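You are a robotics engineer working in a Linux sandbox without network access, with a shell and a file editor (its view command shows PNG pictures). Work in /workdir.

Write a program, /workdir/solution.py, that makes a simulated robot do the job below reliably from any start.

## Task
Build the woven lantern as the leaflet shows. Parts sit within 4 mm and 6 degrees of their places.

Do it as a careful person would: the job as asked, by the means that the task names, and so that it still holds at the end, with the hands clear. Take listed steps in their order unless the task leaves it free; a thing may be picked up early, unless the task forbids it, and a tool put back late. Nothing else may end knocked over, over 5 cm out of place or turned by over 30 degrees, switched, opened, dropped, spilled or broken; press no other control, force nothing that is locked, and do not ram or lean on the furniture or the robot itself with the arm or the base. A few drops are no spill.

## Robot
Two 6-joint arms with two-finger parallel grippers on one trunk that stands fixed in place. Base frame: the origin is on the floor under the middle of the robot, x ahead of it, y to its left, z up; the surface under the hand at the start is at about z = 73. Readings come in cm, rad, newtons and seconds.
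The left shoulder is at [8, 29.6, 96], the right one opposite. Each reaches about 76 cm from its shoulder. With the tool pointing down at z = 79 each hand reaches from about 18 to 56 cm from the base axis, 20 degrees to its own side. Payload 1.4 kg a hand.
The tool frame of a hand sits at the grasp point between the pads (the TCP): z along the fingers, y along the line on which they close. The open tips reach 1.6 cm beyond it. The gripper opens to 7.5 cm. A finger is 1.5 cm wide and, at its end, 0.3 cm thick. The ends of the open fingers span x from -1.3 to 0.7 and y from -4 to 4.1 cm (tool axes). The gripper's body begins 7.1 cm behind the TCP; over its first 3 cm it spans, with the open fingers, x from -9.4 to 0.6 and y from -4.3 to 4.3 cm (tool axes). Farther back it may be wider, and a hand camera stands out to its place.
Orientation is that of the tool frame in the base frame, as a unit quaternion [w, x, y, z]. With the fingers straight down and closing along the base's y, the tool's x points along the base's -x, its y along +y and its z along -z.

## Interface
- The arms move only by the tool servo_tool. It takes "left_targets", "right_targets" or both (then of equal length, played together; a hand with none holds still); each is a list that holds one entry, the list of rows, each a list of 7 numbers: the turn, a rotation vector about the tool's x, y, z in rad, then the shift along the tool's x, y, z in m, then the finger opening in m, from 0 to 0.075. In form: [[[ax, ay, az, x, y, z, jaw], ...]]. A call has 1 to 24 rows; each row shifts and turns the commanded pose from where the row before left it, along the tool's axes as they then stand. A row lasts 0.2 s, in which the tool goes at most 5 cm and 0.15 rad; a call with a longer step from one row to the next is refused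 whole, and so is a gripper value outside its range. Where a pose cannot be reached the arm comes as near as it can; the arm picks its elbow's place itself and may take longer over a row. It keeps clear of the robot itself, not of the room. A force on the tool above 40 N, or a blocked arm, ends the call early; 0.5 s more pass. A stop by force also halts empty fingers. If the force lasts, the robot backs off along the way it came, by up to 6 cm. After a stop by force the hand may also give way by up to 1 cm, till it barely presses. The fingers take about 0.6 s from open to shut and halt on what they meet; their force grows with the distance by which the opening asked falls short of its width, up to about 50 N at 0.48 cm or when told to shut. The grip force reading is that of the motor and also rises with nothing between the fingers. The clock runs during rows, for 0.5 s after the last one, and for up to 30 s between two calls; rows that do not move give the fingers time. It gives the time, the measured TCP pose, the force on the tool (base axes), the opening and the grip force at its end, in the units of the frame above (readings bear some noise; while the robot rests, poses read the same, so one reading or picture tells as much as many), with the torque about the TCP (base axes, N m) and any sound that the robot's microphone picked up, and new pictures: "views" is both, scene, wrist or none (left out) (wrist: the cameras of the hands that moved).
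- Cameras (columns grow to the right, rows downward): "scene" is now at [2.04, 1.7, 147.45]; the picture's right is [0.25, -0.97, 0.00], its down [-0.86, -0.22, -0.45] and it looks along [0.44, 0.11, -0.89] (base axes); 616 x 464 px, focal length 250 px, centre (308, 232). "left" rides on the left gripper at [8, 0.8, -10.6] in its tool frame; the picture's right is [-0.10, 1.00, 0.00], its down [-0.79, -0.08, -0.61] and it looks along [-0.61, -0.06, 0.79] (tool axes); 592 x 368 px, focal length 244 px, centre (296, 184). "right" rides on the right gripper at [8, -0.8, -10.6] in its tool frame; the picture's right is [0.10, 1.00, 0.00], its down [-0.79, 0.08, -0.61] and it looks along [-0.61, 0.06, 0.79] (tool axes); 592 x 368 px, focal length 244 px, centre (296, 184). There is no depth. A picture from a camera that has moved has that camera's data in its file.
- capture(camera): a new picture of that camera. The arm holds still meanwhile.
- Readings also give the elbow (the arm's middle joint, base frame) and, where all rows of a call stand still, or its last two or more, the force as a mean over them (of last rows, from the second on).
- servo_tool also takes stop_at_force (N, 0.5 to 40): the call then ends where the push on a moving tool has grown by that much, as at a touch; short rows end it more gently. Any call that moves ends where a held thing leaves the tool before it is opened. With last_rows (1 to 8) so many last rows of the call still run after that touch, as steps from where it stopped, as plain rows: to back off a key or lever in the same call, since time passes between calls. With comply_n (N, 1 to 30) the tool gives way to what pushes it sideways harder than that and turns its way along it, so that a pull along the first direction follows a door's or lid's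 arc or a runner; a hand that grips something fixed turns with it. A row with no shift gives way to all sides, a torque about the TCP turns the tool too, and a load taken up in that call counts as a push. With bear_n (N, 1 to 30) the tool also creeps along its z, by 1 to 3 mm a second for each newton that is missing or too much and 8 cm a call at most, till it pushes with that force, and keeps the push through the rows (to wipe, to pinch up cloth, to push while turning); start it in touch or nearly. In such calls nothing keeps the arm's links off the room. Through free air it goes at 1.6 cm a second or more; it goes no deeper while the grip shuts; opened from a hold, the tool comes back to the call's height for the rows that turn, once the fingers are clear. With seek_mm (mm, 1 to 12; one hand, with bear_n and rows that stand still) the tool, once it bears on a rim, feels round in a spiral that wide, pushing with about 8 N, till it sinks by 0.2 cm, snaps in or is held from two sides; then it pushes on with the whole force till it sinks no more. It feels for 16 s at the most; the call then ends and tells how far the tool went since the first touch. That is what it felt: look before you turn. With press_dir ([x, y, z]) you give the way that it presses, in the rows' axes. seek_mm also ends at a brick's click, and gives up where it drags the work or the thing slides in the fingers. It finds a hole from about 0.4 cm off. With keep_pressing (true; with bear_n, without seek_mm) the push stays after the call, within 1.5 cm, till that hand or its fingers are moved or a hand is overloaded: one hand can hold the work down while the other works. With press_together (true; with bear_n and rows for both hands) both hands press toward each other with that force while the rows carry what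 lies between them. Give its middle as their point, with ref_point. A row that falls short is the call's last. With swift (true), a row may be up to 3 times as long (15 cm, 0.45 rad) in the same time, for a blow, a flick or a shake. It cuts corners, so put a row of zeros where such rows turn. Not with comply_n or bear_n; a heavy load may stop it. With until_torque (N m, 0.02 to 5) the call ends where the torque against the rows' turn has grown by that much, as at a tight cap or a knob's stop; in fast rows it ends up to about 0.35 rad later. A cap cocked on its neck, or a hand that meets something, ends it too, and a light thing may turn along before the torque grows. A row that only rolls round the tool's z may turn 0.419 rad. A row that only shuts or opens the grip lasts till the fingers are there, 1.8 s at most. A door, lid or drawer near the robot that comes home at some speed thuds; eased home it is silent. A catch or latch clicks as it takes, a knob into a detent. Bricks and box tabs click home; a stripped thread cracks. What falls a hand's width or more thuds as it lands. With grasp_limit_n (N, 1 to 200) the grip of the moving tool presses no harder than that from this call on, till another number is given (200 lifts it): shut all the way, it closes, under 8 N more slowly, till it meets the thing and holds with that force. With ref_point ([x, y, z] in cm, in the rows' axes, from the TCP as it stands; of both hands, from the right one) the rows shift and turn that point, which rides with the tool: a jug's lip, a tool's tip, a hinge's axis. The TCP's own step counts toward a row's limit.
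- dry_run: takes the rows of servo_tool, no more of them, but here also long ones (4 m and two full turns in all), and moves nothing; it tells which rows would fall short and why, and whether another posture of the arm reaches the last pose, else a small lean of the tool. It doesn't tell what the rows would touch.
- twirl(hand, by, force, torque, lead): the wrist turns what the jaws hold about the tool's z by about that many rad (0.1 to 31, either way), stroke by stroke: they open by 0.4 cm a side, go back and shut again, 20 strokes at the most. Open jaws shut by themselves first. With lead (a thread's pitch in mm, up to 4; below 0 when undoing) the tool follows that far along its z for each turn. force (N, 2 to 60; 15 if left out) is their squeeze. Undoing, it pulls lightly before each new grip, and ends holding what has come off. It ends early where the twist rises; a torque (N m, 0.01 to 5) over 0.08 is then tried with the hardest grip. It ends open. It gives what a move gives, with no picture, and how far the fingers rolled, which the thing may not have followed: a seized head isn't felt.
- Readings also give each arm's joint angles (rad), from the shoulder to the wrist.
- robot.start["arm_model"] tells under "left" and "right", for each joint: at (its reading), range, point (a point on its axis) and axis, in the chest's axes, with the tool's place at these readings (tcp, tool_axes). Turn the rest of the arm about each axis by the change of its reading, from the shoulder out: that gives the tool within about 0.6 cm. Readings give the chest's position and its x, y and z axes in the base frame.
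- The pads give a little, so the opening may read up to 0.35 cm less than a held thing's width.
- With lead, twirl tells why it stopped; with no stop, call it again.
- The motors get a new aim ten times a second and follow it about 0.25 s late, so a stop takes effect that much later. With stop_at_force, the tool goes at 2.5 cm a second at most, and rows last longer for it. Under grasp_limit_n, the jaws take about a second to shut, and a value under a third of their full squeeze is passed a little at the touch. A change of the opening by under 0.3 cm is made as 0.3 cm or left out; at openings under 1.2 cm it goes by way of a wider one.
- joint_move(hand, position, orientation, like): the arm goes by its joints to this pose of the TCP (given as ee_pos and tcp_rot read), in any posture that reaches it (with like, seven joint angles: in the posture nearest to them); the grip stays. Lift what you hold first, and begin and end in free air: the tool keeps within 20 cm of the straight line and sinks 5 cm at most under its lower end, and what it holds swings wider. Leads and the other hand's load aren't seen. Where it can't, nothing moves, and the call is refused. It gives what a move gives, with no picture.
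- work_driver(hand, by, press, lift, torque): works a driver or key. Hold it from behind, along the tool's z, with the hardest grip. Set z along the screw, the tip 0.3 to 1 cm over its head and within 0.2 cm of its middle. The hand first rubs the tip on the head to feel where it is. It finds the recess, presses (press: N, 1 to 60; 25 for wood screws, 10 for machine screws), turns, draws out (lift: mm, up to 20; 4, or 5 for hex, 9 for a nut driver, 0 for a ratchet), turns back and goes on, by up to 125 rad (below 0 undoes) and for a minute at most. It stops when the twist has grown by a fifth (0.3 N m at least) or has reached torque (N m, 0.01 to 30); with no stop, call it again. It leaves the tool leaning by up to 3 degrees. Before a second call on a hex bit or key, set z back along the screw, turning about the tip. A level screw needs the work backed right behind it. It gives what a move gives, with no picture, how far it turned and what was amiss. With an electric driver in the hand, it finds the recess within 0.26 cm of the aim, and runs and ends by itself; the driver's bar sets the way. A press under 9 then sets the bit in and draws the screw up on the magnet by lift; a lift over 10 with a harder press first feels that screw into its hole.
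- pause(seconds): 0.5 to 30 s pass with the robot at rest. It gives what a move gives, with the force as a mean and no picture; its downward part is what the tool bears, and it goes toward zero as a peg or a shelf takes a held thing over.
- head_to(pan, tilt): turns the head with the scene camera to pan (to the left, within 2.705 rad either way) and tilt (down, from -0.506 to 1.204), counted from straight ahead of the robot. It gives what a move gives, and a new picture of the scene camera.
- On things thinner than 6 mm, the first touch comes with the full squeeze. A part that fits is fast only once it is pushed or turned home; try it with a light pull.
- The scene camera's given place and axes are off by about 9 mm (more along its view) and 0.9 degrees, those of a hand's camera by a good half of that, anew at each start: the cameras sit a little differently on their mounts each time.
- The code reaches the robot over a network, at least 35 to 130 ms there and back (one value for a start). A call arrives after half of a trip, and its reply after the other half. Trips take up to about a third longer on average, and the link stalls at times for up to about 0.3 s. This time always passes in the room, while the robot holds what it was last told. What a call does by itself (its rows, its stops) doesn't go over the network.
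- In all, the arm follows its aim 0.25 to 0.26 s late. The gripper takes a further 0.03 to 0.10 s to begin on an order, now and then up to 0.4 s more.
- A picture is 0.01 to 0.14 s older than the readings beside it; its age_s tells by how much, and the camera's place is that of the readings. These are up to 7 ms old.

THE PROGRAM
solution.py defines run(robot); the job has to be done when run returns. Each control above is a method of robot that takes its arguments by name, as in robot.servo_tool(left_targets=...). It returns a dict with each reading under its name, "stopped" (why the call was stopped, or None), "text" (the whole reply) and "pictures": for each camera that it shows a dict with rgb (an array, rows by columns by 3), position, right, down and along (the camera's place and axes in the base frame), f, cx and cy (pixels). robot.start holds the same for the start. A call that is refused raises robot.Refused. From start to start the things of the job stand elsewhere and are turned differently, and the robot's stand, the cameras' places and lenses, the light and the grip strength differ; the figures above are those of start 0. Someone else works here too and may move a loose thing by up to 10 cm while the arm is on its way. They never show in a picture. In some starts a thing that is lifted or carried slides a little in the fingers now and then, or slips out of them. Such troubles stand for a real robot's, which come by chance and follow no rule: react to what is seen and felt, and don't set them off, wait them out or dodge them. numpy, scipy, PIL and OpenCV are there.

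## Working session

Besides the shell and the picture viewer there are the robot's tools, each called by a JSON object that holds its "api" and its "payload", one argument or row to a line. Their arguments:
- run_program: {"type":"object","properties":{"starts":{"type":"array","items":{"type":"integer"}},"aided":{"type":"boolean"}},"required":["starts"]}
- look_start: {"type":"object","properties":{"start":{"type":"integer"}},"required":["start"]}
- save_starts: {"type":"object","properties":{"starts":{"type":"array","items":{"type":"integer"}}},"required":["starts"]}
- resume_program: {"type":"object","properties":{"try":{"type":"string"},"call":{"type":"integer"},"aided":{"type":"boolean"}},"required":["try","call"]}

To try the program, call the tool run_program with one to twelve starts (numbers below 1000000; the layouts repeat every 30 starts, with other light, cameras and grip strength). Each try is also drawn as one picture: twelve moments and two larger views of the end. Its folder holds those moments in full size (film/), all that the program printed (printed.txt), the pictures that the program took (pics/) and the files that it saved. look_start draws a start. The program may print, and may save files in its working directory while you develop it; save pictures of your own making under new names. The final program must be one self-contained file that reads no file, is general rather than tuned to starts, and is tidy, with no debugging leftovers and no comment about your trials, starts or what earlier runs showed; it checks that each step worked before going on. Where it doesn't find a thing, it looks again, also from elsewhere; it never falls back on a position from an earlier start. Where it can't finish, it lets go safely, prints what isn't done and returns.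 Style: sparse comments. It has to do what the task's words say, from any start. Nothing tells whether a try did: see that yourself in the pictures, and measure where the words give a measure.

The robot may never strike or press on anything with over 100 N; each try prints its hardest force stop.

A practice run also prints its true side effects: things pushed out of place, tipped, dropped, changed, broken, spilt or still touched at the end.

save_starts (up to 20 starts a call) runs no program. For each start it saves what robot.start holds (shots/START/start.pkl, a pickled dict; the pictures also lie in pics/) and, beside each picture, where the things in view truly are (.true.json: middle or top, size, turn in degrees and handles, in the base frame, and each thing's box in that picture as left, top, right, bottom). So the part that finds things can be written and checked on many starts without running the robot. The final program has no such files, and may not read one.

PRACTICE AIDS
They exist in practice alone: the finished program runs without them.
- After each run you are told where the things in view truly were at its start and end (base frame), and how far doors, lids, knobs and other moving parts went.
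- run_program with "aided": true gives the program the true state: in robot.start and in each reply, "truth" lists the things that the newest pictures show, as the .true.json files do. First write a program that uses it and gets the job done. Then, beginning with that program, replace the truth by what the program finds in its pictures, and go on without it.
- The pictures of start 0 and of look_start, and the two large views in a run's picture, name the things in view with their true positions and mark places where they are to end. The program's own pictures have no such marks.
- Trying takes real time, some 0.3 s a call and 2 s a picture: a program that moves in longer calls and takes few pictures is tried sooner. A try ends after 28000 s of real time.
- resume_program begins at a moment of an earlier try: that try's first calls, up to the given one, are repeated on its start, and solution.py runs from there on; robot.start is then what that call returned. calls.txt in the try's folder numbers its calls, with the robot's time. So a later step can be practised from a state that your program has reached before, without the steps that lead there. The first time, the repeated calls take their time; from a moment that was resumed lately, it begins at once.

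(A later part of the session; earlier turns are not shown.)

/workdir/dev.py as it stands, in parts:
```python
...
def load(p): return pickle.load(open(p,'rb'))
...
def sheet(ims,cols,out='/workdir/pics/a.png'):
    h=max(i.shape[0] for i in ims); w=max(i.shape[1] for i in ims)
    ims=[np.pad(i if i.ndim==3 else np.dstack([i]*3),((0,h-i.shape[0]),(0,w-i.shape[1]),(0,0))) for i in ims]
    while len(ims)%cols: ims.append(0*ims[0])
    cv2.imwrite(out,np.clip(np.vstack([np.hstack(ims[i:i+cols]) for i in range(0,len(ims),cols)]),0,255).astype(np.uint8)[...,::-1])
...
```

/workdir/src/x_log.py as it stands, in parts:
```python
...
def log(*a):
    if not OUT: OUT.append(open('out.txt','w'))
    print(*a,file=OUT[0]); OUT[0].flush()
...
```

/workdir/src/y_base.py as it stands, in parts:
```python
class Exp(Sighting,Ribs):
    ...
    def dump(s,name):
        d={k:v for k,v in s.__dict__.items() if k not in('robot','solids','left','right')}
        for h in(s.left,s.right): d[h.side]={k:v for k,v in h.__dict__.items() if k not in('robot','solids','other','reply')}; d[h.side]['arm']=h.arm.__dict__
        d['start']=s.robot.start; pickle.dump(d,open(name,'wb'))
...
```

```bash
cd /workdir && cat src/d_room.py src/e_hand.py src/f_calib.py
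```

```text
def rod(a, b, radius):
    def distance(P):
        u = np.clip(np.sum((P - a) * (b - a), -1) / np.sum((b - a) ** 2, -1), 0, 1)
        return np.linalg.norm(P - a - u[..., None] * (b - a), axis=-1) - radius
    return distance


def beyond(d):
    return np.linalg.norm(np.maximum(d, 0), axis=-1) + np.minimum(d.max(-1), 0)


def box(T, half):
    return lambda P: beyond(np.abs(apply(inv(T), P)) - half)


def drum(centre, radius, top, taper=0.0):
    def distance(P):
        across = np.linalg.norm(P[..., :2] - centre[:2], axis=-1)
        return beyond(np.stack([across - radius + taper * (np.minimum(P[..., 2], top) - TABLE), P[..., 2] - top], -1))
    return distance


def cloud(centres, radii):
    def distance(P):
        squares = np.sum(P ** 2, -1)[..., None] - 2 * P @ centres.T + np.sum(centres ** 2, 1)
        return np.min(np.sqrt(np.maximum(squares, 0)) - radii, -1)
    return distance


def shortest_way(start, goal, clearance, margin, low, high):
    """Corners of a path in joint space that keeps the margin, but for its ends, where there may be less."""
    ends = np.array([start, goal])
    at_ends = clearance(ends)

    def free(q):
        from_ends = np.linalg.norm((q[:, None] - ends) * LEVER, axis=-1)
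        return clearance(q) >= np.minimum(margin, np.min(at_ends - 0.15 + 0.12 * from_ends, 1))

    def passable(a, b):
        steps = line(a * LEVER, b * LEVER, 1.0) / LEVER
        return free(steps[::5]).all() and free(steps).all()

    if passable(start, goal):
        return [start, goal]
    random, nodes, known = np.random.default_rng(0), ends, {(0, 1): False}
    for width in (6, 10, 14, 20, 26):
        along = np.clip(random.uniform(-0.25, 1.25, (90, 1)), 0, 1)
        new = np.clip(start + along * (goal - start) + random.normal(size=(90, 6)) * width / np.maximum(LEVER, 30), low, high)
        nodes = np.vstack([nodes, new[clearance(new) > margin]])
        cost = np.linalg.norm((nodes[:, None] - nodes) * LEVER, axis=-1) + 4
        for (i, j), good in known.items():
            cost[i, j] = cost[j, i] = cost[i, j] * good
        for _ in range(250):
            before = dijkstra(cost, indices=1, return_predecessors=True)[1]
            if before[0] < 0:
                break
            way = [0]
            while way[-1] != 1:
                way.append(before[way[-1]])
            for i, j in map(sorted, zip(way, way[1:])):
                if (i, j) not in known:
                    known[i, j] = passable(nodes[i], nodes[j])
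                if not known[i, j]:
                    cost[i, j] = cost[j, i] = 0
                    break
            else:
                return list(nodes[way])
    raise Trouble("there is no free way for the arm")


class Hand:
    """Moves one arm in true poses and keeps it clear of the room's solids."""

    def __init__(self, robot, side, solids):
        self.robot, self.side, self.solids = robot, side, solids
        self.arm = Arm(robot.start, side)
        self.take(robot.start)
        self.aim, self.jaw, self.first_gap, self.load = self.read, 7.5, self.gap, np.zeros((0, 4))
        self.nominal_mount = inv(self.arm.fk(self.read)) @ View(robot.start["pictures"][side]).T
        self.mount, self.other = self.nominal_mount, None

    def take(self, reply):
        self.reply = reply
        self.read = np.array(reply[self.side + "_joint angles"])[JOINTS]
        self.gap = reply[self.side + "_finger_gap"]
        self.force = np.array(reply[self.side + "_contact_force"])

    @property
    def q(self):
        return self.arm.true_angles(self.read)

    @property
    def T(self):
        return self.arm.fk(self.q)

    def clearance(self, q, ignore=(), jaw=None, load=None):
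        own = hand_balls(self.gap if jaw is None else jaw)
        P, radii = self.arm.balls(q, np.vstack([own, self.load if load is None else load]))
        solids = [solid for name, solid in self.solids.items() if name not in ignore]
        if "arm" not in ignore:
            solids.append(cloud(*self.other.arm.balls(self.other.q, np.vstack([COARSE_HAND, self.other.load[::3]]))))
        room = np.min([(solid(P) - radii).min(-1) for solid in solids], 0)
        return np.minimum(room, self.from_body(q, P, radii))

    def from_body(self, q, P, radii):
        """How far the hand is from the trunk and the upper arm, less what the robot keeps clear itself."""
        joints, P = self.arm.skeleton(q)[1][..., None, :], P[..., 10:, :]
        parts = PLATE, rod(self.arm.point[0] - 3 * Z, self.arm.point[0] + 3 * Z, 5), rod(joints[..., 1, :, :], joints[..., 2, :, :], 3.8)
        return np.min([(part(P) - radii[10:]).min(-1) for part in parts], 0) - 2

    def play(self, aims, jaw=None, step=4.5, rest=0, picture=False, **options):
        """Runs through commanded joint angles; returns False if the robot stopped on the way."""
        self.jaw = self.jaw if jaw is None else float(np.clip(jaw, 0, 7.5))
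        rows = []
        for aim in aims:
            fine = self.arm.fk(np.linspace(self.aim, aim, 9))
            size = max(np.linalg.norm(offset(a, b).reshape(2, 3), axis=1).dot([0, 1]) / step for a, b in zip(fine, fine[1:]))
            size = max(size, np.linalg.norm(offset(fine[0], fine[1])[:3]) / min(0.135, step / 20))
            poses = self.arm.fk(np.linspace(self.aim, aim, int(8 * size) + 2))
            rows += [offset(pose(), inv(a) @ b) * [1, 1, 1, 0.01, 0.01, 0.01] for a, b in zip(poses, poses[1:])]
            self.aim = aim
        rows = [[*map(float, row), self.jaw / 100] for row in rows + [np.zeros(6)] * rest]
        for i in range(0, len(rows), 24):
            views = "wrist" if picture and i + 24 >= len(rows) else "none"
            self.take(self.robot.servo_tool(**{self.side + "_targets": [rows[i:i + 24]]}, views=views, **options))
            if self.reply["stopped"] or "out of reach" in self.reply["text"]:
                self.aim = self.read
                return False
        return True

    def travel(self, q, margin=2.0, ignore=(), **options):
        """Goes to these angles round whatever stands in the way."""
        low, high = (self.arm.range + [0.15, -0.15]).T
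        way = shortest_way(self.q, q, lambda q: self.clearance(q, ignore), margin, low, high)
        aims = [self.arm.read_angles(corner) for corner in way[1:]]
        return self.play(np.repeat(aims, 2, axis=0), **options)

    def glide(self, goal, **options):
        """Goes straight to a pose."""
        start, q, aims = self.T, self.q, []
        lead, way = self.aim - self.read, offset(start, goal)
        for u in line(0, 1, 1.5 / (np.linalg.norm(way * [20, 20, 20, 1, 1, 1]) + 0.1))[1:]:
            q = self.arm.ik(nudged(start, u * way), q, 0.01)
            if q is None:
                raise Trouble("a pose is out of reach")
            aims.append(self.arm.read_angles(q) + lead * (1 - u))
        return self.play(aims, **options)

    def nudge(self, step, **options):
        """Moves the command by a small turn about the TCP and a shift."""
        T, P, A = self.arm.skeleton(self.q)
        J = np.r_[A.T, np.cross(A, T[:3, 3] - P).T] * [[20], [20], [20], [1], [1], [1]]
        dq = np.linalg.solve(J.T @ J + 0.5 * np.eye(6), J.T @ (step * [20, 20, 20, 1, 1, 1]))
        return self.play([self.aim + dq], **options)

    def correction(self, goal, point):
        """The step that brings a point of the tool to its place in the goal; its attitude matters less."""
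        T = self.T
        spin = offset(T, goal)[:3]
        spin *= max(0, 1 - 0.006 / (np.linalg.norm(spin) + 1e-9))
        return np.r_[spin, apply(goal, point) - apply(T, point) - np.cross(spin, T[:3, :3] @ point)]

    def settle(self, goal, within=0.2, point=np.zeros(3), tries=4):
        for _ in range(tries):
            if np.linalg.norm(apply(goal, point) - apply(self.T, point)) < within:
                break
            self.nudge(0.8 * self.correction(goal, point))

    def judge(self, poses, ignore=(), jaw=None, load=None):
        """The least clearance over these poses, or None if one is out of reach."""
        qs = [None]
        for T in poses:
            qs.append(self.arm.ik(T, qs[-1]))
            if qs[-1] is None:
                return None
        return self.clearance(np.array(qs[1:]), ignore, jaw, load).min()

    def choose(self, options, enough, ignore=(), jaw=None, load=None):
        """From (cost, poses, result) options, the result with the best clearance less cost, and that clearance."""
        best = -np.inf, None, -np.inf
        for cost, poses, result in sorted(options, key=lambda option: option[0]):
            if enough - cost <= best[0]:
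                break
            room = self.judge(poses, ignore, jaw, load)
            if room is not None and min(room, enough) - cost > best[0]:
                best = min(room, enough) - cost, result, room
        return best[1:]

    def go(self, goal, **options):
        q = self.arm.ik(goal)
        if q is None:
            raise Trouble("a pose is out of reach")
        return self.travel(q, **options)

    def grip(self, jaw, **options):
        self.play([], jaw, rest=3, **options)

    def view(self):
        pictures = self.reply["pictures"]
        if self.side not in pictures:
            pictures = self.robot.capture(camera=self.side)["pictures"]
        return View(pictures[self.side], self.T @ self.mount)


PLATE = box(pose([0, 0, 84.7]), [15, 42, 2.8])
COARSE_HAND = np.array([(0, 0, -0.5, 2.5), (-3, 0, -4, 4), (-4.4, 0, -8, 6.8), (-4.4, 0, -15, 4), (7, 0, -12, 3.5)])


class Sighting:
    """The steps that tell where the hands truly are."""

    def lookout(self, hand, spot, yaw, tilt, distance, ignore=()):
        """Angles from which the hand's camera sees the spot well, as near as may be to the pose asked."""
        changes = np.mgrid[-1.2:1.21:0.4, -0.6:0.81:0.2, 0:9:4].reshape(3, -1).T
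        screens = [solid for name, solid in self.solids.items() if name not in ignore and name[0] not in ("rib", "rack")]
        for swing, more, farther in changes[np.argsort(np.abs(changes) @ [1.1, 1.3, 0.07], kind="stable")]:
            R = attitude(hand.arm.bearing(spot) + yaw + swing, tilt + more)
            T = pose(spot - R @ [-2, 0, distance + farther], R)
            sight = line(spot + 2 * Z, (T @ hand.mount)[:3, 3], 1.0)[4:]
            if min(solid(sight).min() for solid in screens + [PLATE]) > 1:
                q = hand.arm.ik(T)
                if q is not None and hand.clearance(q, jaw=7.5) > self.wariness:
                    return q
        return None

    def calibrate_hand(self, hand, marks, doubt):
        """Looks at marks, given as (pose, finder, views), from several sides; returns their poses."""
        fingers = fit_fingers(View(self.robot.start["pictures"][hand.side], hand.nominal_mount), hand.first_gap)
        hand.mount, sightings, poses = inv(fingers[0]) @ hand.nominal_mount, [], [mark[0] for mark in marks]
        for mark, (_, find, views) in enumerate(marks):
            for yaw, tilt, distance in views:
                q = self.lookout(hand, poses[mark][:3, 3], yaw, tilt, distance)
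                if q is None or not hand.travel(q, margin=self.wariness - 0.5, jaw=7.5, rest=1, picture=True):
                    continue
                view = hand.view()
                T, information, quality = find(view, poses[mark])
                self.note("sight", hand.side, mark, offset(poses[mark], T), quality)
                if quality > 0.5:
                    sightings.append((mark, hand.read, view.T, T, information))
                    hand.mount, poses, misfit = calibrate(hand.arm, hand.nominal_mount, fingers, sightings, poses, doubt)
        self.note("zero", np.degrees(hand.arm.zero), hand.arm.shift, misfit)
        return poses
```

```bash
cd /workdir && cat src/g_ribs.py src/h_rings.py src/x_log.py src/y_base.py src/y_e4.py src/y_e6.py src/y_e7.py dev.py build.py
```

```text
def rib_balls(held):
    return np.c_[apply(held, line(0 * Z, RIB_LEN * Z, 0.75)), np.full(26, RIB_R)]


def rib_solid(rib):
    return rod(rib[:3, 3], apply(rib, (RIB_LEN - RIB_R) * Z), RIB_R + 0.05)


class Ribs:
    """The steps that carry the ribs from the rack to the foot."""

    def top_grip(self, row):
        """The rib's pose in the left tool frame: slanted so that the camera sees its tip in this row."""
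        camera = View(self.robot.start["pictures"]["left"], self.left.mount)
        for slant in np.radians(np.arange(25, 10, -0.5)):
            R = attitude(0, slant).T
            held = pose(np.array([-0.2, 0, 0.3]) - (RIB_LEN - 1.1) * R[:, 2], R)
            if camera.pixel(held[:3, 3])[1] > row:
                break
        return held

    def racked(self, slot):
        return pose(apply(self.rack, RACK_HOLES[slot] - RACK_DEPTH * Z))

    def top_options(self, rib, lift):
        """Ways for the left hand to take a rib by its top: (cost, poses, result) with approach, grip and lift."""
        bearing = self.left.arm.bearing(rib[:3, 3])
        for row in (26, 18):
            held = self.top_grip(row)
            for yaw in np.radians([0, 12, -12, 25, -25, 40, -40]):
                grip = pose(rib[:3, 3], rib[:3, :3] @ turn((bearing + yaw) * Z))
                steps = pose(3.3 * Z, turn(-0.04 * Y)), pose(), pose(lift * Z, turn(-0.012 * lift * Y))
                poses = [grip @ step @ inv(held) for step in steps]
                yield 0.6 * abs(yaw) + 0.02 * (26 - row), poses, (poses, held)

    def draw_rib(self, slot):
        """Takes a rib by its top with the left hand; returns its pose in the tool frame."""
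        hand, name = self.left, ("rack", slot)
        plan = lambda rib: hand.choose(self.top_options(rib, 3.8), 1.2, [name], 2.8)[0]
        first = plan(self.racked(slot))
        if first is None:
            return None
        hand.go(first[0][0], jaw=2.8, picture=True)
        rib, sure = find_standing_rib(hand.view(), self.racked(slot))
        self.note("rack", slot, apply(rib, RIB_LEN * Z) - self.racked(slot)[:3, 3], sure)
        if sure < 0.9:
            raise Trouble("a rib is not in its place in the rack")
        (above, grip, lifted), held = plan(rib) or first
        hand.glide(grip, step=1.5)
        hand.settle(grip, 0.15)
        hand.grip(0)
        if not 0.4 < hand.gap < 1:
            hand.grip(2.8)
            hand.glide(above)
            raise Trouble("the fingers missed a rib")
        held = shifted(held, (inv(hand.T) @ grip)[:3, 3] * [1, 0, 1])
        del self.solids[name]
        hand.glide(lifted, step=1.2)
        hand.load = rib_balls(held)
        return held

    def planted(self, number, lean=LEAN + 0.04):
        """The pose of a rib that stands in this hole of the foot."""
        out = self.foot[:3, :3] @ around(8)[number]
        return pose(self.foot[:3, 3] + HOLE_CIRCLE * out, turn(lean * np.cross(out, Z))) @ pose(-HOLE_DEPTH * Z)

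    def hole_options(self, held, number):
        """Ways to plant a rib: it hovers with its tip beside the hole, so that the camera sees both."""
        hand, seat = self.left, self.planted(number, LEAN - 0.01)
        mouth, bearing = apply(seat, HOLE_DEPTH * Z), hand.arm.bearing(seat[:3, 3])
        others = [solid for name, solid in self.solids.items() if name[0] == "rib"]
        for yaw in np.radians(np.arange(-60, 61, 10)):
            R = seat[:3, :3] @ turn((bearing + yaw) * Z)
            eye = (pose(mouth, R) @ inv(held) @ hand.mount)[:3, 3]
            sight = (eye - mouth) / ((eye - mouth) @ R[:, 2])
            for side, back in ((1, 0), (-1, 0), (1, 0.06), (-1, 0.06)):
                tip = mouth + 1.3 * sight + 1.35 * side * R[:, 1]
                hover = upright(tip, mouth + 1.3 * sight + R @ [-back * RIB_LEN, 0, RIB_LEN], R)
                lines = np.vstack([line(end + sight, eye, 0.5) for end in (mouth, tip)])
                hidden = any(solid(lines).min() < 0.55 for solid in others)
                poses = [T @ inv(held) for T in (hover, pose(mouth, R @ turn(-back * Y)), pose(seat[:3, 3], R))]
                yield 0.5 * abs(yaw) + 3 * back + hidden, poses, (poses[0], R, back, sight)

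    def plant_rib(self, held, number):
        hand = self.left
        for attempt in range(10):
            choice, room = hand.choose(self.hole_options(held, number), 0.7, ["foot", "table"], 1.4, np.zeros((0, 4)))
            if choice is None:
                raise Trouble("a hole of the foot is out of reach")
            hover, R, back, sight = choice
            if attempt:
                hand.glide(hover, step=1, rest=1, picture=True)
            else:
                hand.go(hover, margin=1.5, rest=1, picture=True)
            if hand.gap < 0.3:
                raise Trouble("a rib has slipped out")
            view, expected = hand.view(), apply(self.planted(number), HOLE_DEPTH * Z)
            held, sure = find_held_rib(view, hand.T, held)
            mouth, quality = find_hole(view, expected)
            self.note("over", number, round(room, 2), mouth - expected, round(quality, 2), held[:3, 3], apply(held, RIB_LEN * Z), round(sure, 2))
            hand.load = rib_balls(held)
            mouth = mouth + 0.04 * max(attempt - 1, 0) * level(2.4 * attempt)

            def at(height):
                tip = mouth + height * R[:, 2] + max(height + 0.2, 0) * (sight - R[:, 2])
                return pose(tip, R @ turn(-back * np.clip(1 + height, 0, 1) * Y)) @ inv(held)

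            if self.lower_rib(at, held[:3, 3], mouth, R[:, 2]) > 1.0:
                break
            hand.glide(at(0.9), step=0.7)
        else:
            raise Trouble("a rib does not go into its hole")
        hand.play([hand.aim + 0.7 * (hand.read - hand.aim)])
        hand.grip(1.5)
        hand.load = np.zeros((0, 4))
        hand.glide(shifted(hand.T, 3.4 * R[:, 2]), step=1.2, picture=True)
        rib, sure = find_standing_rib(hand.view(), self.planted(number), 0.9)
        self.note("stands", apply(rib, RIB_LEN * Z) - apply(self.planted(number), RIB_LEN * Z), sure)
        self.solids["rib", number] = rib_solid(self.planted(number))

    def lower_rib(self, at, tip, mouth, up):
        """Lowers the rib in short steps until it is held up; returns how deep its tip has got."""
        hand = self.left
        hand.glide(at(1.15), step=1)
        height = asked = (apply(hand.T, tip) - mouth) @ up
        waits = 0
        while hand.force @ up < 3.2 and height - asked < 0.8 and height > -2.3:
            aside = np.linalg.norm(apply(at(height), tip) - apply(hand.T, tip))
            wait = height > 0.1 and aside > 0.08 + 0.25 * height and waits < 6
            step = 0 if wait else 0.35 if height > 0.7 else 0.25
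            hand.nudge(offset(at(height), at(height - step)) + (0.6 if height > -0.3 else 0.3) * hand.correction(at(height), tip))
            height, asked, waits = (apply(hand.T, tip) - mouth) @ up, asked - step, waits + wait
            self.note("   in", round(asked, 2), round(height, 2), apply(hand.T, tip) - apply(at(height), tip), round(hand.force @ up, 1))
        return -height


class Rings:
    """The steps that pick up the round parts and set them down."""

    def pinch(self, name, yaw, tilt, side):
        """The tool's pose in the frame of a part that it holds."""
        shape = SHAPES[name]
        if name == "candle":
            R = attitude(yaw, tilt)
            return pose((shape.height - 1.5) * Z - R @ [-0.4, 0, 0.5], R)
        R = turn(yaw * Z) @ turn(side * LEAN * X) @ attitude(0, tilt)
        z = shape.height - (0.9 if name in BANDS else 0.5)
        middle = z * Z + (shape.outer(z) - shape.wall / 2) * side * level(yaw + np.pi / 2)
        return pose(middle - R @ [-0.4, 0, 0.7], R)

    def jaws(self, name):
        """The opening for coming up to a part, and the one for letting it go."""
        return {"candle": (6.5, 4.8), "crown": (4.3, 3.4)}.get(name, (3.0, 1.4))

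    def seat(self, name):
        """The height of a part's underside in the finished lantern."""
        return FOOT_TOP + 0.2 + (0 if name == "candle" else 2.9 * (BANDS + ["crown"]).index(name))


import pickle, traceback
np.set_printoptions(suppress=True,precision=2,linewidth=170)
OUT=[]
def log(*a):
    if not OUT: OUT.append(open('out.txt','w'))
    print(*a,file=OUT[0]); OUT[0].flush()
class Spy:
    def __init__(s,robot): s.r=robot; s.start=robot.start; s.Refused=robot.Refused; s.L=[robot.start]
    def __getattr__(s,n):
        def call(**k):
            r=getattr(s.r,n)(**k); s.L.append(r)
            extra=[l for l in r['text'].split('\n') if l and not l.startswith(('left_','right_','chest','head','time','left joints','right joints','Picture','pictures','taken'))]
            if extra or r.get('stopped'): log('  #',len(s.L)-1,n,r.get('stopped'),[e[:200] for e in extra])
            return r
        return call
    def n(s): return len(s.L)-1
    def truth(s,name):
        for r in s.L[::-1]:
            t=[t for t in r.get('truth') or [] if name in t['name']]
            if t: return t
    def save(s): pickle.dump(s.L,open('log.pkl','wb'))
class Exp(Sighting,Ribs):
    wariness=2.5
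    def note(s,*a): log(s.robot.n(),*a)
    def __init__(s,robot):
        s.robot=robot; s.solids=solids={'table':lambda P:P[...,2]-TABLE}
        s.left,s.right=L,R=Hand(robot,'left',solids),Hand(robot,'right',solids); L.other,R.other=R,L
    def setup(s):
        robot,L,R,solids=s.robot,s.left,s.right,s.solids
        c=np.mean([t['centre'] for t in robot.truth('rib')],0); K=s.rack=pose([c[0],c[1],RACK_TOP])
        t=robot.truth('foot')[0]; F=s.foot=pose([*t['centre'][:2],75],turn(np.radians(t['yaw'])*Z)); s.build()
        R.go(pose([20,-45,100],attitude(-0.8,0)))
        s.foot,s.rack=s.calibrate_hand(L,[(F,find_foot,((0,0,17),(0.7,0.35,14),(0,0.6,16),(-0.7,0.35,14))),(K,find_rack,((0,0.3,20),(0.5,0.6,19)))],[0.02,1,1])
        log('foot',offset(F,s.foot),'rack',offset(K,s.rack)); s.D=s.foot@inv(F); s.build()
    def build(s):
        for i in range(8): s.solids['rack',i]=rib_solid(s.racked(i))
        s.solids['foot']=drum(s.foot[:3,3],8,76.1); s.solids['block']=box(s.rack@pose(-2.5*Z),[4.7,9.6,2.5])
    def dump(s,name):
        d={k:v for k,v in s.__dict__.items() if k not in('robot','solids','left','right')}
        for h in(s.left,s.right): d[h.side]={k:v for k,v in h.__dict__.items() if k not in('robot','solids','other','reply')}; d[h.side]['arm']=h.arm.__dict__
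        d['start']=s.robot.start; pickle.dump(d,open(name,'wb'))
    @classmethod
    def restore(cls,robot,path):
        d=pickle.load(open(path,'rb')); now=robot.start; robot.start=d.pop('start'); s=cls(robot)
        for h in(s.left,s.right):
            e=d.pop(h.side); h.arm.__dict__.update(e.pop('arm')); h.__dict__.update(e); h.take(now) if h.side+'_joint angles' in now else None
        s.__dict__.update(d); s.build(); return s
def run(robot):
    robot=Spy(robot)
    try: main(robot)
    except Exception: log(traceback.format_exc())
    robot.save()
def main(robot):
    J=Exp(robot); J.setup(); sh=J.left.arm.point[0]; J.dump('cal.pkl'); log(robot.n(),'calibrated')
    slots=sorted(range(8),key=lambda i:np.linalg.norm((J.racked(i)[:3,3]-sh)[:2]))
    holes=sorted(range(8),key=lambda k:-np.linalg.norm((J.planted(k)[:3,3]-sh)[:2]))
    for i,k in zip(slots,holes):
        held=J.draw_rib(i)
        if held is None: log('far',i); continue
        J.plant_rib(held,k)
    log(robot.n(),'done'); J.dump('state.pkl')
    for t in robot.truth('rib'): log(t['centre'],t['tilt'],t['foot_top_z'])
class E6(Exp,Rings):
    pass
NAMES={'black band':'black lantern band','wide openwork band':'wide open','striped band':'striped','narrow openwork band':'narrow','red band':'red lantern','crown':'crown','candle':'candle'}
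def main(robot):
    old=pickle.load(open('/workdir/runs/016_start0/log.pkl','rb'))
    J=E6.restore(robot,'/workdir/runs/015_start0/state.pkl'); robot.L=old; H=J.left
    for i in range(8): del J.solids['rack',i]; J.solids['rib',i]=rib_solid(J.planted(i))
    c=J.foot[:3,3]*[1,1,0]
    H.aim=H.read; H.jaw=1.4
    for n in BANDS[:4]: J.at[n]=pose(c+J.seat(n)*Z)
    for n in J.at: J.solids[n]=SHAPES[n].solid(J.at[n])
    J.solids['leaflet']=box(pose([67.7,28.3,86],turn(np.radians(8)*Z)),[9.7,21,13.5])
    for name in BANDS[4:]+['crown']:
        shape=SHAPES[name]; wide,loose=J.jaws(name)
        q=J.lookout(H,J.at[name][:3,3],0,0.3,13,[name]); H.travel(q,jaw=7.5,rest=1,picture=True)
        T,ql=find_part(H.view(),shape,J.at[name]); log(robot.n(),name,offset(J.at[name],T)[3:],ql); J.solids[name]=shape.solid(T)
        b=H.arm.bearing(T[:3,3]); opts=[]
        for yaw in np.radians([0,15,-15,30,-30,45,-45]):
            for tilt in np.radians([0,15,25,35,45]):
                for side in(1,-1):
                    g=T@J.pinch(name,b+yaw,tilt,side); opts.append((.5*abs(yaw)+abs(tilt-.3),[shifted(g,4*Z),g],(g,tilt,side)))
        (g,tilt,side),room=H.choose(opts,0.8,[name],wide); log('grip',tilt,side,room)
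        H.go(shifted(g,4*Z),jaw=wide); H.glide(g,step=1.5); H.settle(g,0.2); H.grip(0); log('gap',H.gap,H.force)
        held=inv(H.T)@T; del J.solids[name]
        H.glide(shifted(H.T,4*Z),step=1.5,picture=True); B=shape.balls(); H.load=np.c_[apply(held,B[:,:3]),B[:,3]]
        t=robot.truth(NAMES[name])[0]; log(robot.n(),'held',t['centre'],t['tilt'],apply(H.T@held,shape.height/2*Z))
        c=J.foot[:3,3]*[1,1,0]; b=H.arm.bearing(c); best=None; y0=heading(g[:3,2]*[1,1,0]-0) 
        for yaw in np.radians(np.arange(-45,46,7.5)):
            R=turn((b+yaw-heading(np.cross(g[:3,1],Z)))*Z); at=lambda z:pose(c+z*Z,R)@inv(held)
            if H.judge([at(93)]) is None: continue
            low=93
            for z in np.arange(92.5,J.seat(name)+0.25,-0.3):
                room=H.judge([at(z)],['foot']+BANDS+[('rib',k) for k in range(8)]*(name=='crown'),loose,np.zeros((0,4)))
                if room is None or room<0.3: break
                low=z
            if best is None or low+abs(yaw)<best[0]: best=low+abs(yaw),low,R
        _,low,R=best; at=lambda z:pose(c+z*Z,R)@inv(held); log('low',low,low-J.seat(name))
        H.go(at(93.2),margin=1.5,rest=1,picture=True); t=robot.truth(NAMES[name])[0]; log(robot.n(),'over',t['centre'],t['tilt'],apply(H.T@held,shape.height/2*Z))
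        H.glide(at(low),step=1.5); H.settle(at(low),0.15,held[:3,3]); H.play([],rest=1,picture=True)
        t=robot.truth(NAMES[name])[0]; log(robot.n(),'low',t['centre'],t['tilt'],apply(H.T@held,shape.height/2*Z),H.force)
        H.grip(loose); H.load=np.zeros((0,4)); H.glide(at(94),step=2,picture=True)
        t=robot.truth(NAMES[name])[0]; log(robot.n(),'fell',t['centre'],t['tilt'],t['foot_top_z'],robot.truth('foot')[0]['centre'])
        J.solids[name]=shape.solid(pose(c+J.seat(name)*Z))
        for yaw in(.7,-.7):
            H.travel(J.lookout(H,c+(J.seat(name)+2)*Z,yaw,0.25,9,BANDS+['crown']),jaw=7.5,rest=1,picture=True); log(robot.n(),'view')
    name='candle'; shape=SHAPES[name]
    H.travel(J.lookout(H,J.at[name][:3,3],0,0.5,10,[name]),jaw=7.5,rest=1,picture=True); log(robot.n(),'candle')
    H.travel(J.lookout(H,J.at[name][:3,3],0,0.9,8,[name]),jaw=7.5,rest=1,picture=True)
    J.dump('state.pkl')
class E6(Exp,Rings):
    pass
def main(robot):
    old=pickle.load(open('/workdir/runs/017_start0/log.pkl','rb'))[:239]
    J=E6.restore(robot,'/workdir/runs/017_start0/state.pkl'); robot.L=old; H=J.left; H.aim=H.read
    for i in range(8): del J.solids['rack',i]
    c=J.foot[:3,3]*[1,1,0]; J.solids['lantern']=drum(c,7.5,92,.17); shape=SHAPES['crown']; near=J.at['crown']
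    for kind,lean,depth,tilt,force in(('spread',0,1.3,20,200),('pinch',10,2.0,20,200),('pinch',0,1.4,20,200),('pinch',25,1.4,20,200),('pinch',10,1.4,20,6),('pinch',-15,1.5,20,200),('spread',0,1.0,35,200)):
        H.travel(J.lookout(H,near[:3,3],0,0.1,12),jaw=7.5,rest=1,picture=True)
        T,ql=find_part(H.view(),shape,near); near=T*1; near[2,3]=73; b=H.arm.bearing(T[:3,3])+.4
        R=turn(b*Z)@turn(-np.radians(lean)*X)@attitude(0,np.radians(tilt))
        tip=T[:3,3]+(2.7-depth)*Z+(kind=='pinch')*(2.95+.02*lean)*level(b-np.pi/2); g=pose(tip-R@[0,0,1.6],R)
        wide=4.4 if kind=='pinch' else 0.6
        H.go(shifted(g,-3.5*R[:,2]),jaw=wide); H.glide(g,step=1.5); H.settle(g,0.15); f0=H.force
        H.play([],0 if kind=='pinch' else 3.2,rest=6,grasp_limit_n=force); g0=H.gap
        H.glide(shifted(H.T,3*Z),step=1.5); H.play([],rest=10,picture=True); t=robot.truth('crown')[0]
        log(robot.n(),kind,lean,depth,tilt,force,round(ql,2),f0,'gap',g0,H.gap,H.reply['left_finger_force'],t['centre'],t['tilt'])
        H.glide(shifted(g,.3*Z),step=1.5); H.grip(wide,grasp_limit_n=200); H.glide(shifted(g,-4*R[:,2]))
import pickle,time,glob,sys,os
for _f in sorted(glob.glob('/workdir/src/[a-w]_*.py')): exec(compile(open(_f).read(),_f,'exec'))
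np.set_printoptions(suppress=True,precision=2,linewidth=170)
def load(p): return pickle.load(open(p,'rb'))
def q2R(q): return Rotation.from_quat([q[1],q[2],q[3],q[0]]).as_matrix()
def sheet(ims,cols,out='/workdir/pics/a.png'):
    h=max(i.shape[0] for i in ims); w=max(i.shape[1] for i in ims)
    ims=[np.pad(i if i.ndim==3 else np.dstack([i]*3),((0,h-i.shape[0]),(0,w-i.shape[1]),(0,0))) for i in ims]
    while len(ims)%cols: ims.append(0*ims[0])
    cv2.imwrite(out,np.clip(np.vstack([np.hstack(ims[i:i+cols]) for i in range(0,len(ims),cols)]),0,255).astype(np.uint8)[...,::-1])
def dots(im,u,s=1,col=(255,0,255),r=1):
    for q in np.reshape(u,(-1,2)):
        if np.all(np.abs(q)<5000): cv2.circle(im,(int((q[0]+.5)*s),int((q[1]+.5)*s)),r,col,-1)
    return im
import glob,sys
parts=sorted(glob.glob('/workdir/src/[a-w]_*.py'))+['/workdir/src/'+a for a in sys.argv[1:]]
open('/workdir/solution.py','w').write(''.join(open(f).read() for f in parts).rstrip()+'\n')
```

View /workdir/start0/pics/000_scene.png

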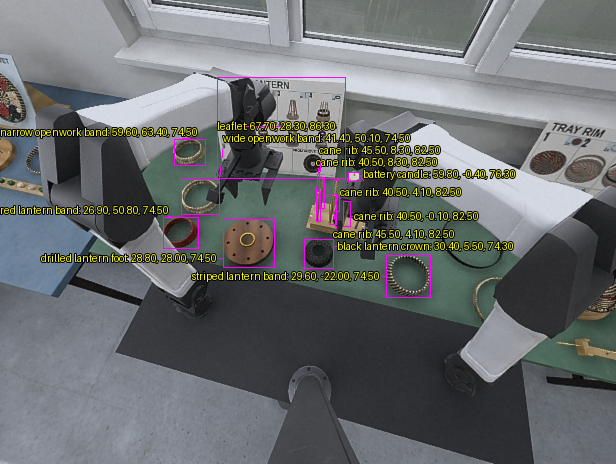

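```bash
cd /workdir && head -c 900 lay.txt; echo; cat lay.py; ls shots/0 shots/0/pics; python3 - <<'E'
import json,glob
for f in sorted(glob.glob('/workdir/shots/0/pics/*scene*.true.json')):
    d=json.load(open(f)); print(type(d)); print(json.dumps(d)[:900])
E
```

```text
== 0 [31.61, 23.67, 96.57] [27.23, -3.46, 96.58] [0.251, 1.103] [0.01, 0.01, 96.02] f [250.4, 244.1, 244.1]
    drilled lantern foot [28.8, 28.0, 74.5] [16.0, 16.0, 3.1] 21.0 [73.0, 76.1]
    battery candle [59.8, -0.4, 76.3] [3.8, 3.8, 6.6] -155.0 [73.0, 79.6]
    wide openwork band [41.4, 50.1, 74.5] [13.4, 13.4, 2.9] -93.0 [73.0, 75.9]
    striped lantern band [29.6, -22.0, 74.5] [12.4, 12.4, 2.9] -35.0 [73.0, 75.9]
    narrow openwork band [59.6, 63.4, 74.5] [11.3, 11.3, 2.9] 109.0 [73.0, 75.9]
    red lantern band [26.9, 50.8, 74.5] [10.3, 10.3, 2.9] 85.0 [73.0, 75.9]
    black lantern crown [30.4, 5.5, 74.3] [9.3, 9.3, 2.7] 91.0 [73.0, 75.7]
    leaflet [67.7, 28.3, 86.3] [42.0, 19.3, 26.5] -82.0 [73.0, 99.5]
   ribs [(40.5, -4.3, 90.0, 18.1, 0.8), (40.5, -0.1, 90.0, 18.1, 0.8), (40.5, 4.1, 90.0, 18.1, 0.8), (40.5, 8.3, 90.0, 18.1, 0.8), (45.5, -4.3, 90.0, 18.1, 0.8), (45.5, -0.1, 
import json,pickle,glob
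import numpy as np
for s in range(30):
    T={}
    ribs=set()
    for c in ['scene','left','right']:
        d=json.load(open(f'shots/{s}/pics/000_{c}.true.json'))
        for t in d['things']:
            if t['name']=='cane rib': ribs.add(tuple(t['centre'][:2])+(t['yaw'],t['size'][2],t['size'][0]))
            else: T[t['name']]=t
    st=pickle.load(open(f'shots/{s}/start.pkl','rb'))
    print('==',s, st['left_ee_pos'],st['right_ee_pos'],st['head pan, tilt'], st['chest position'], 'f',[st['pictures'][c]['f'] for c in ['scene','left','right']])
    for k,t in T.items(): print('   ',k,t['centre'],t['size'],t['yaw'],t['foot_top_z'])
    print('   ribs',sorted(ribs))
shots/0:
pics
start.pkl

shots/0/pics:
000_left.json
000_left.png
000_left.true.json
000_right.json
000_right.png
000_right.true.json
000_scene.json
000_scene.png
000_scene.true.json
<class 'dict'>
{"time_s": 0.0, "things": [{"name": "drilled lantern foot", "centre": [28.8, 28.0, 74.5], "size": [16.0, 16.0, 3.1], "yaw": 21.0, "tilt": 0, "foot_top_z": [73.0, 76.1], "box": [223, 219, 274, 267]}, {"name": "battery candle", "centre": [59.8, -0.4, 76.3], "size": [3.8, 3.8, 6.6], "yaw": -155.0, "tilt": 0, "foot_top_z": [73.0, 79.6], "box": [348, 172, 359, 181]}, {"name": "cane rib", "centre": [40.5, 8.3, 82.5], "size": [0.8, 0.8, 18.1], "yaw": 90.0, "tilt": 0, "foot_top_z": [73.5, 91.6], "box": [316, 191, 320, 221]}, {"name": "cane rib", "centre": [40.5, 4.1, 82.5], "size": [0.8, 0.8, 18.1], "yaw": 90.0, "tilt": 0, "foot_top_z": [73.5, 91.6], "box": [329, 194, 336, 224]}, {"name": "cane rib", "centre": [40.5, -0.1, 82.5], "size": [0.8, 0.8, 18.1], "yaw": 90.0, "tilt": 0, "foot_top_z": [73.5, 91.6], "box": [343, 201, 350, 226]}, {"name": "cane rib", "centre": [40.5, -4.3, 82.5], "size": [
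```

```bash
cd /workdir && cat > lays.py <<'E'
import json,glob,pickle,re
import numpy as np
KEY={'drilled lantern foot':'foot','battery candle':'candle','black lantern band':'black band','wide openwork band':'wide openwork band','striped lantern band':'striped band','narrow openwork band':'narrow openwork band','red lantern band':'red band','black lantern crown':'crown','leaflet':'leaflet'}
def things():
    out={}
    for s in range(30):
        T={};ribs=set()
        def add(t):
            if t['name']=='cane rib': ribs.add(tuple(t['centre'][:2]))
            elif t['name'] in KEY: T.setdefault(KEY[t['name']],t)
            else: T.setdefault('?'+t['name'],t)
        for f in glob.glob(f'/workdir/shots/{s}/pics/*.true.json'):
            for t in json.load(open(f))['things']: add(t)
        for f in glob.glob(f'/workdir/runs/007_start{s}/log.pkl'):
            for r in pickle.load(open(f,'rb')):
                for t in r.get('truth') or []: add(t)
        r=np.array(sorted(ribs)); T['ribs']=r; out[s]=T
    return out
if __name__=='__main__':
    A=things(); pickle.dump(A,open('/workdir/lays.pkl','wb'))
    for s,T in A.items():
        r=T['ribs']
        f=lambda n:('%3.0f,%3.0f'%tuple(T[n]['centre'][:2])) if n in T else '   ?   '
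        print('%2d'%s,'|'.join(f(n) for n in ['foot','candle','black band','wide openwork band','striped band','narrow openwork band','red band','crown','leaflet']),'%4.0f'%T['leaflet']['yaw'],len(r),r[:,0].min(),r[:,1].max())
E
python3 lays.py
```

```text
 0  29, 28| 60, -0|   ?   | 41, 50| 30,-22| 60, 63| 27, 51| 30,  6| 68, 28  -82 8 40.5 8.3Traceback (most recent call last):
  File "/workdir/lays.py", line 24, in <module>
    print('%2d'%s,'|'.join(f(n) for n in ['foot','candle','black band','wide openwork band','striped band','narrow openwork band','red band','crown','leaflet']),'%4.0f'%T['leaflet']['yaw'],len(r),r[:,0].min(),r[:,1].max())
                                                                                                                                                                         ~^^^^^^^^^^^
KeyError: 'leaflet'
```

```bash
cd /workdir && sed -i "s/'%4.0f'%T\['leaflet'\]\['yaw'\]/'%4.0f'%T.get('leaflet',{'yaw':0})['yaw']/; s/r\[:,0\].min(),r\[:,1\].max())/*((r[:,0].min(),r[:,1].max()) if len(r) else ()))/" lays.py && echo "s  foot candle black wide striped narrow red crown leaflet yaw nribs" && python3 lays.py
```

```text
s  foot candle black wide striped narrow red crown leaflet yaw nribs
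 0  29, 28| 60, -0|   ?   | 41, 50| 30,-22| 60, 63| 27, 51| 30,  6| 68, 28  -82 8 40.5 8.3
 1  33, 18| 60, -6|   ?   | 47, 37| 33, -9| 50, 58| 31, 37| 53,-26|   ?       0 8 45.5 -1.7
 2  50, 21| 38, -2| 30, 58| 52, 39| 32,-22| 60, 56| 28, 36| 28, -0|   ?       0 8 45.5 3.3
 3  42, 16| 24, 15| 35, 55| 41, 37| 28,-28| 54, 55| 22, 32| 30, -2|   ?       0 8 40.5 -1.7
 4  44, 14| 64,-13| 37, 53| 49, 33| 35,-34| 67, 50| 28, 25| 28,  6|   ?       0 8 45.5 -6.7
 5  45, 19| 20,  8| 27, 52| 47, 41| 31,-18| 44, 61| 24, 35| 27, -4|   ?       0 8 40.5 3.3
 6  42, 13| 27, 12| 28, 50| 46, 31| 36,-32| 50, 50| 25, 29| 24, -9|   ?       0 8 40.5 -6.7
 7  41, 17| 24, 18| 29, 61| 44, 38| 40,-21| 65, 47| 26, 43| 24, 27|   ?       0 8 40.5 3.3
 8  35, 22| 18, 13| 33, 60| 39, 42| 30,-22| 53, 61| 22, 39| 26, -4|   ?       0 8 40.5 3.3
 9  40,  9| 57,  8| 34, 50| 47, 31| 37,-35| 58, 49| 29, 31| 31,-12|   ?       0 8 45.5 -6.7
10  45, 13| 56, -5| 26, 54| 43, 34| 26,-16| 51, 56| 23, 36| 59,-20|   ?       0 8 40.5 -1.7
11  42, 23| 58,  1| 25, 44| 48, 42| 44,-23| 43, 60| 24, 28| 30, -5|   ?       0 8 40.5 3.3
12  47, 11| 66,-12| 32, 58| 54, 34| 32,-28| 60, 56| 35, 36| 29, -8|   ?       0 8 45.5 -1.7
13  47, 19| 39,  5| 32, 56| 51, 37| 31,-30| 55, 58| 36, 38| 28, -5|   ?       0 8 45.5 -1.7
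14  28, 12| 19,-21| 23, 50| 42, 30| 35,-36| 43, 49| 25, 31| 24, -6|   ?       0 8 40.5 -6.7
15  41, 21| 20, 16| 27, 62| 48, 42| 36,-21| 54, 62| 29, 43| 24, -6|   ?       0 8 40.5 3.3
16  27, 14| 48,  3| 31, 47| 48, 20| 26,-22| 53, 46| 30, 31| 25, -2|   ?       0 8 40.5 -6.7
17  43, 15| 24, 17| 27, 54| 43, 42| 56,-23| 60, 51| 25, 37| 24,  6|   ?       0 8 40.5 -1.7
18  52, 16| 30, -5| 34, 58| 52, 39| 40,-30| 54, 55| 31, 35| 34, 17|   ?       0 8 45.5 -1.7
19  36, 19| 28,-17|   ?   | 48, 39| 46,-24| 56, 64| 32, 41| 29, -1|   ?       0 8 45.5 3.3
20  42, 18| 20, 22| 26, 62| 43, 38| 26,-26| 49, 61| 27, 38| 28, -0|   ?       0 8 40.5 3.3
21  44, 15| 28, 11| 23, 54| 46, 35| 37,-30| 47, 53| 23, 24| 24, -3|   ?       0 8 40.5 -1.7
22  44, 28| 20, 18|   ?   | 47, 50| 30,-22| 51, 68| 27, 44| 24, -6| 70, 18  -88 8 40.5 8.3
23  52,  8| 38,  3| 32, 45| 55, 27| 40,-40| 56, 44| 31, 14| 33, -8|   ?       0 8 45.5 -11.7
24  49, 20| 33, 15| 32, 61| 53, 43| 51,-22| 52, 62| 28, 34| 33,-22|   ?       0 8 45.5 3.3
25  33, 16| 49, 13| 30, 53| 45, 35| 42,-27| 52, 53| 31, 33| 33,-10|   ?       0 8 45.5 -1.7
26  46, 20| 31, 30| 27, 61| 44, 42| 30,-21| 51, 60| 25, 41| 27,  0|   ?       0 8 40.5 3.3
27  46, 20| 27, 12| 31, 61| 48, 40| 35,-23| 52, 60| 32, 36| 30, -4|   ?       0 8 45.5 3.3
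28  32, 21| 56, 24| 30, 57| 47, 39| 29,-13| 61, 58| 31, 39| 30,  3|   ?       0 8 45.5 3.3
29  44, 17| 29, 24| 28, 56| 43, 37| 30,-26| 53, 59| 26, 38| 66, -6|   ?       0 8 40.5 3.3
```

```bash
cd /workdir && python3 - <<'E'
from dev import *
ims=[]
for s in (4,8,12,23):
    L=load(f'runs/007_start{s}/log.pkl'); im=L[-1]['pictures']['scene']['rgb']
    ims.append(cv2.resize(im[40:360,40:600],None,fx=1.6,fy=1.6,interpolation=cv2.INTER_CUBIC))
sheet(ims,2)
st=load('shots/0/start.pkl'); print(np.degrees(st['arm_model']['left']['range']), st['arm_model']['left']['point'], st['arm_model']['left']['tcp'])
E
```

```text
[[-148.  173.]
 [ -88.  118.]
 [   0.    0.]
 [   2.  175.]
 [ -88.   88.]
 [   2.  178.]
 [-118.  118.]] [[6.0, 30.0, -4.09], [7.96, 29.59, 0.0], [7.96, 29.59, 0.0], [11.36, 28.87, 26.17], [36.0, 23.69, 24.6], [39.87, 22.87, 17.21], [36.01, 23.68, 13.67]] [31.62, 23.66, 0.57]
```

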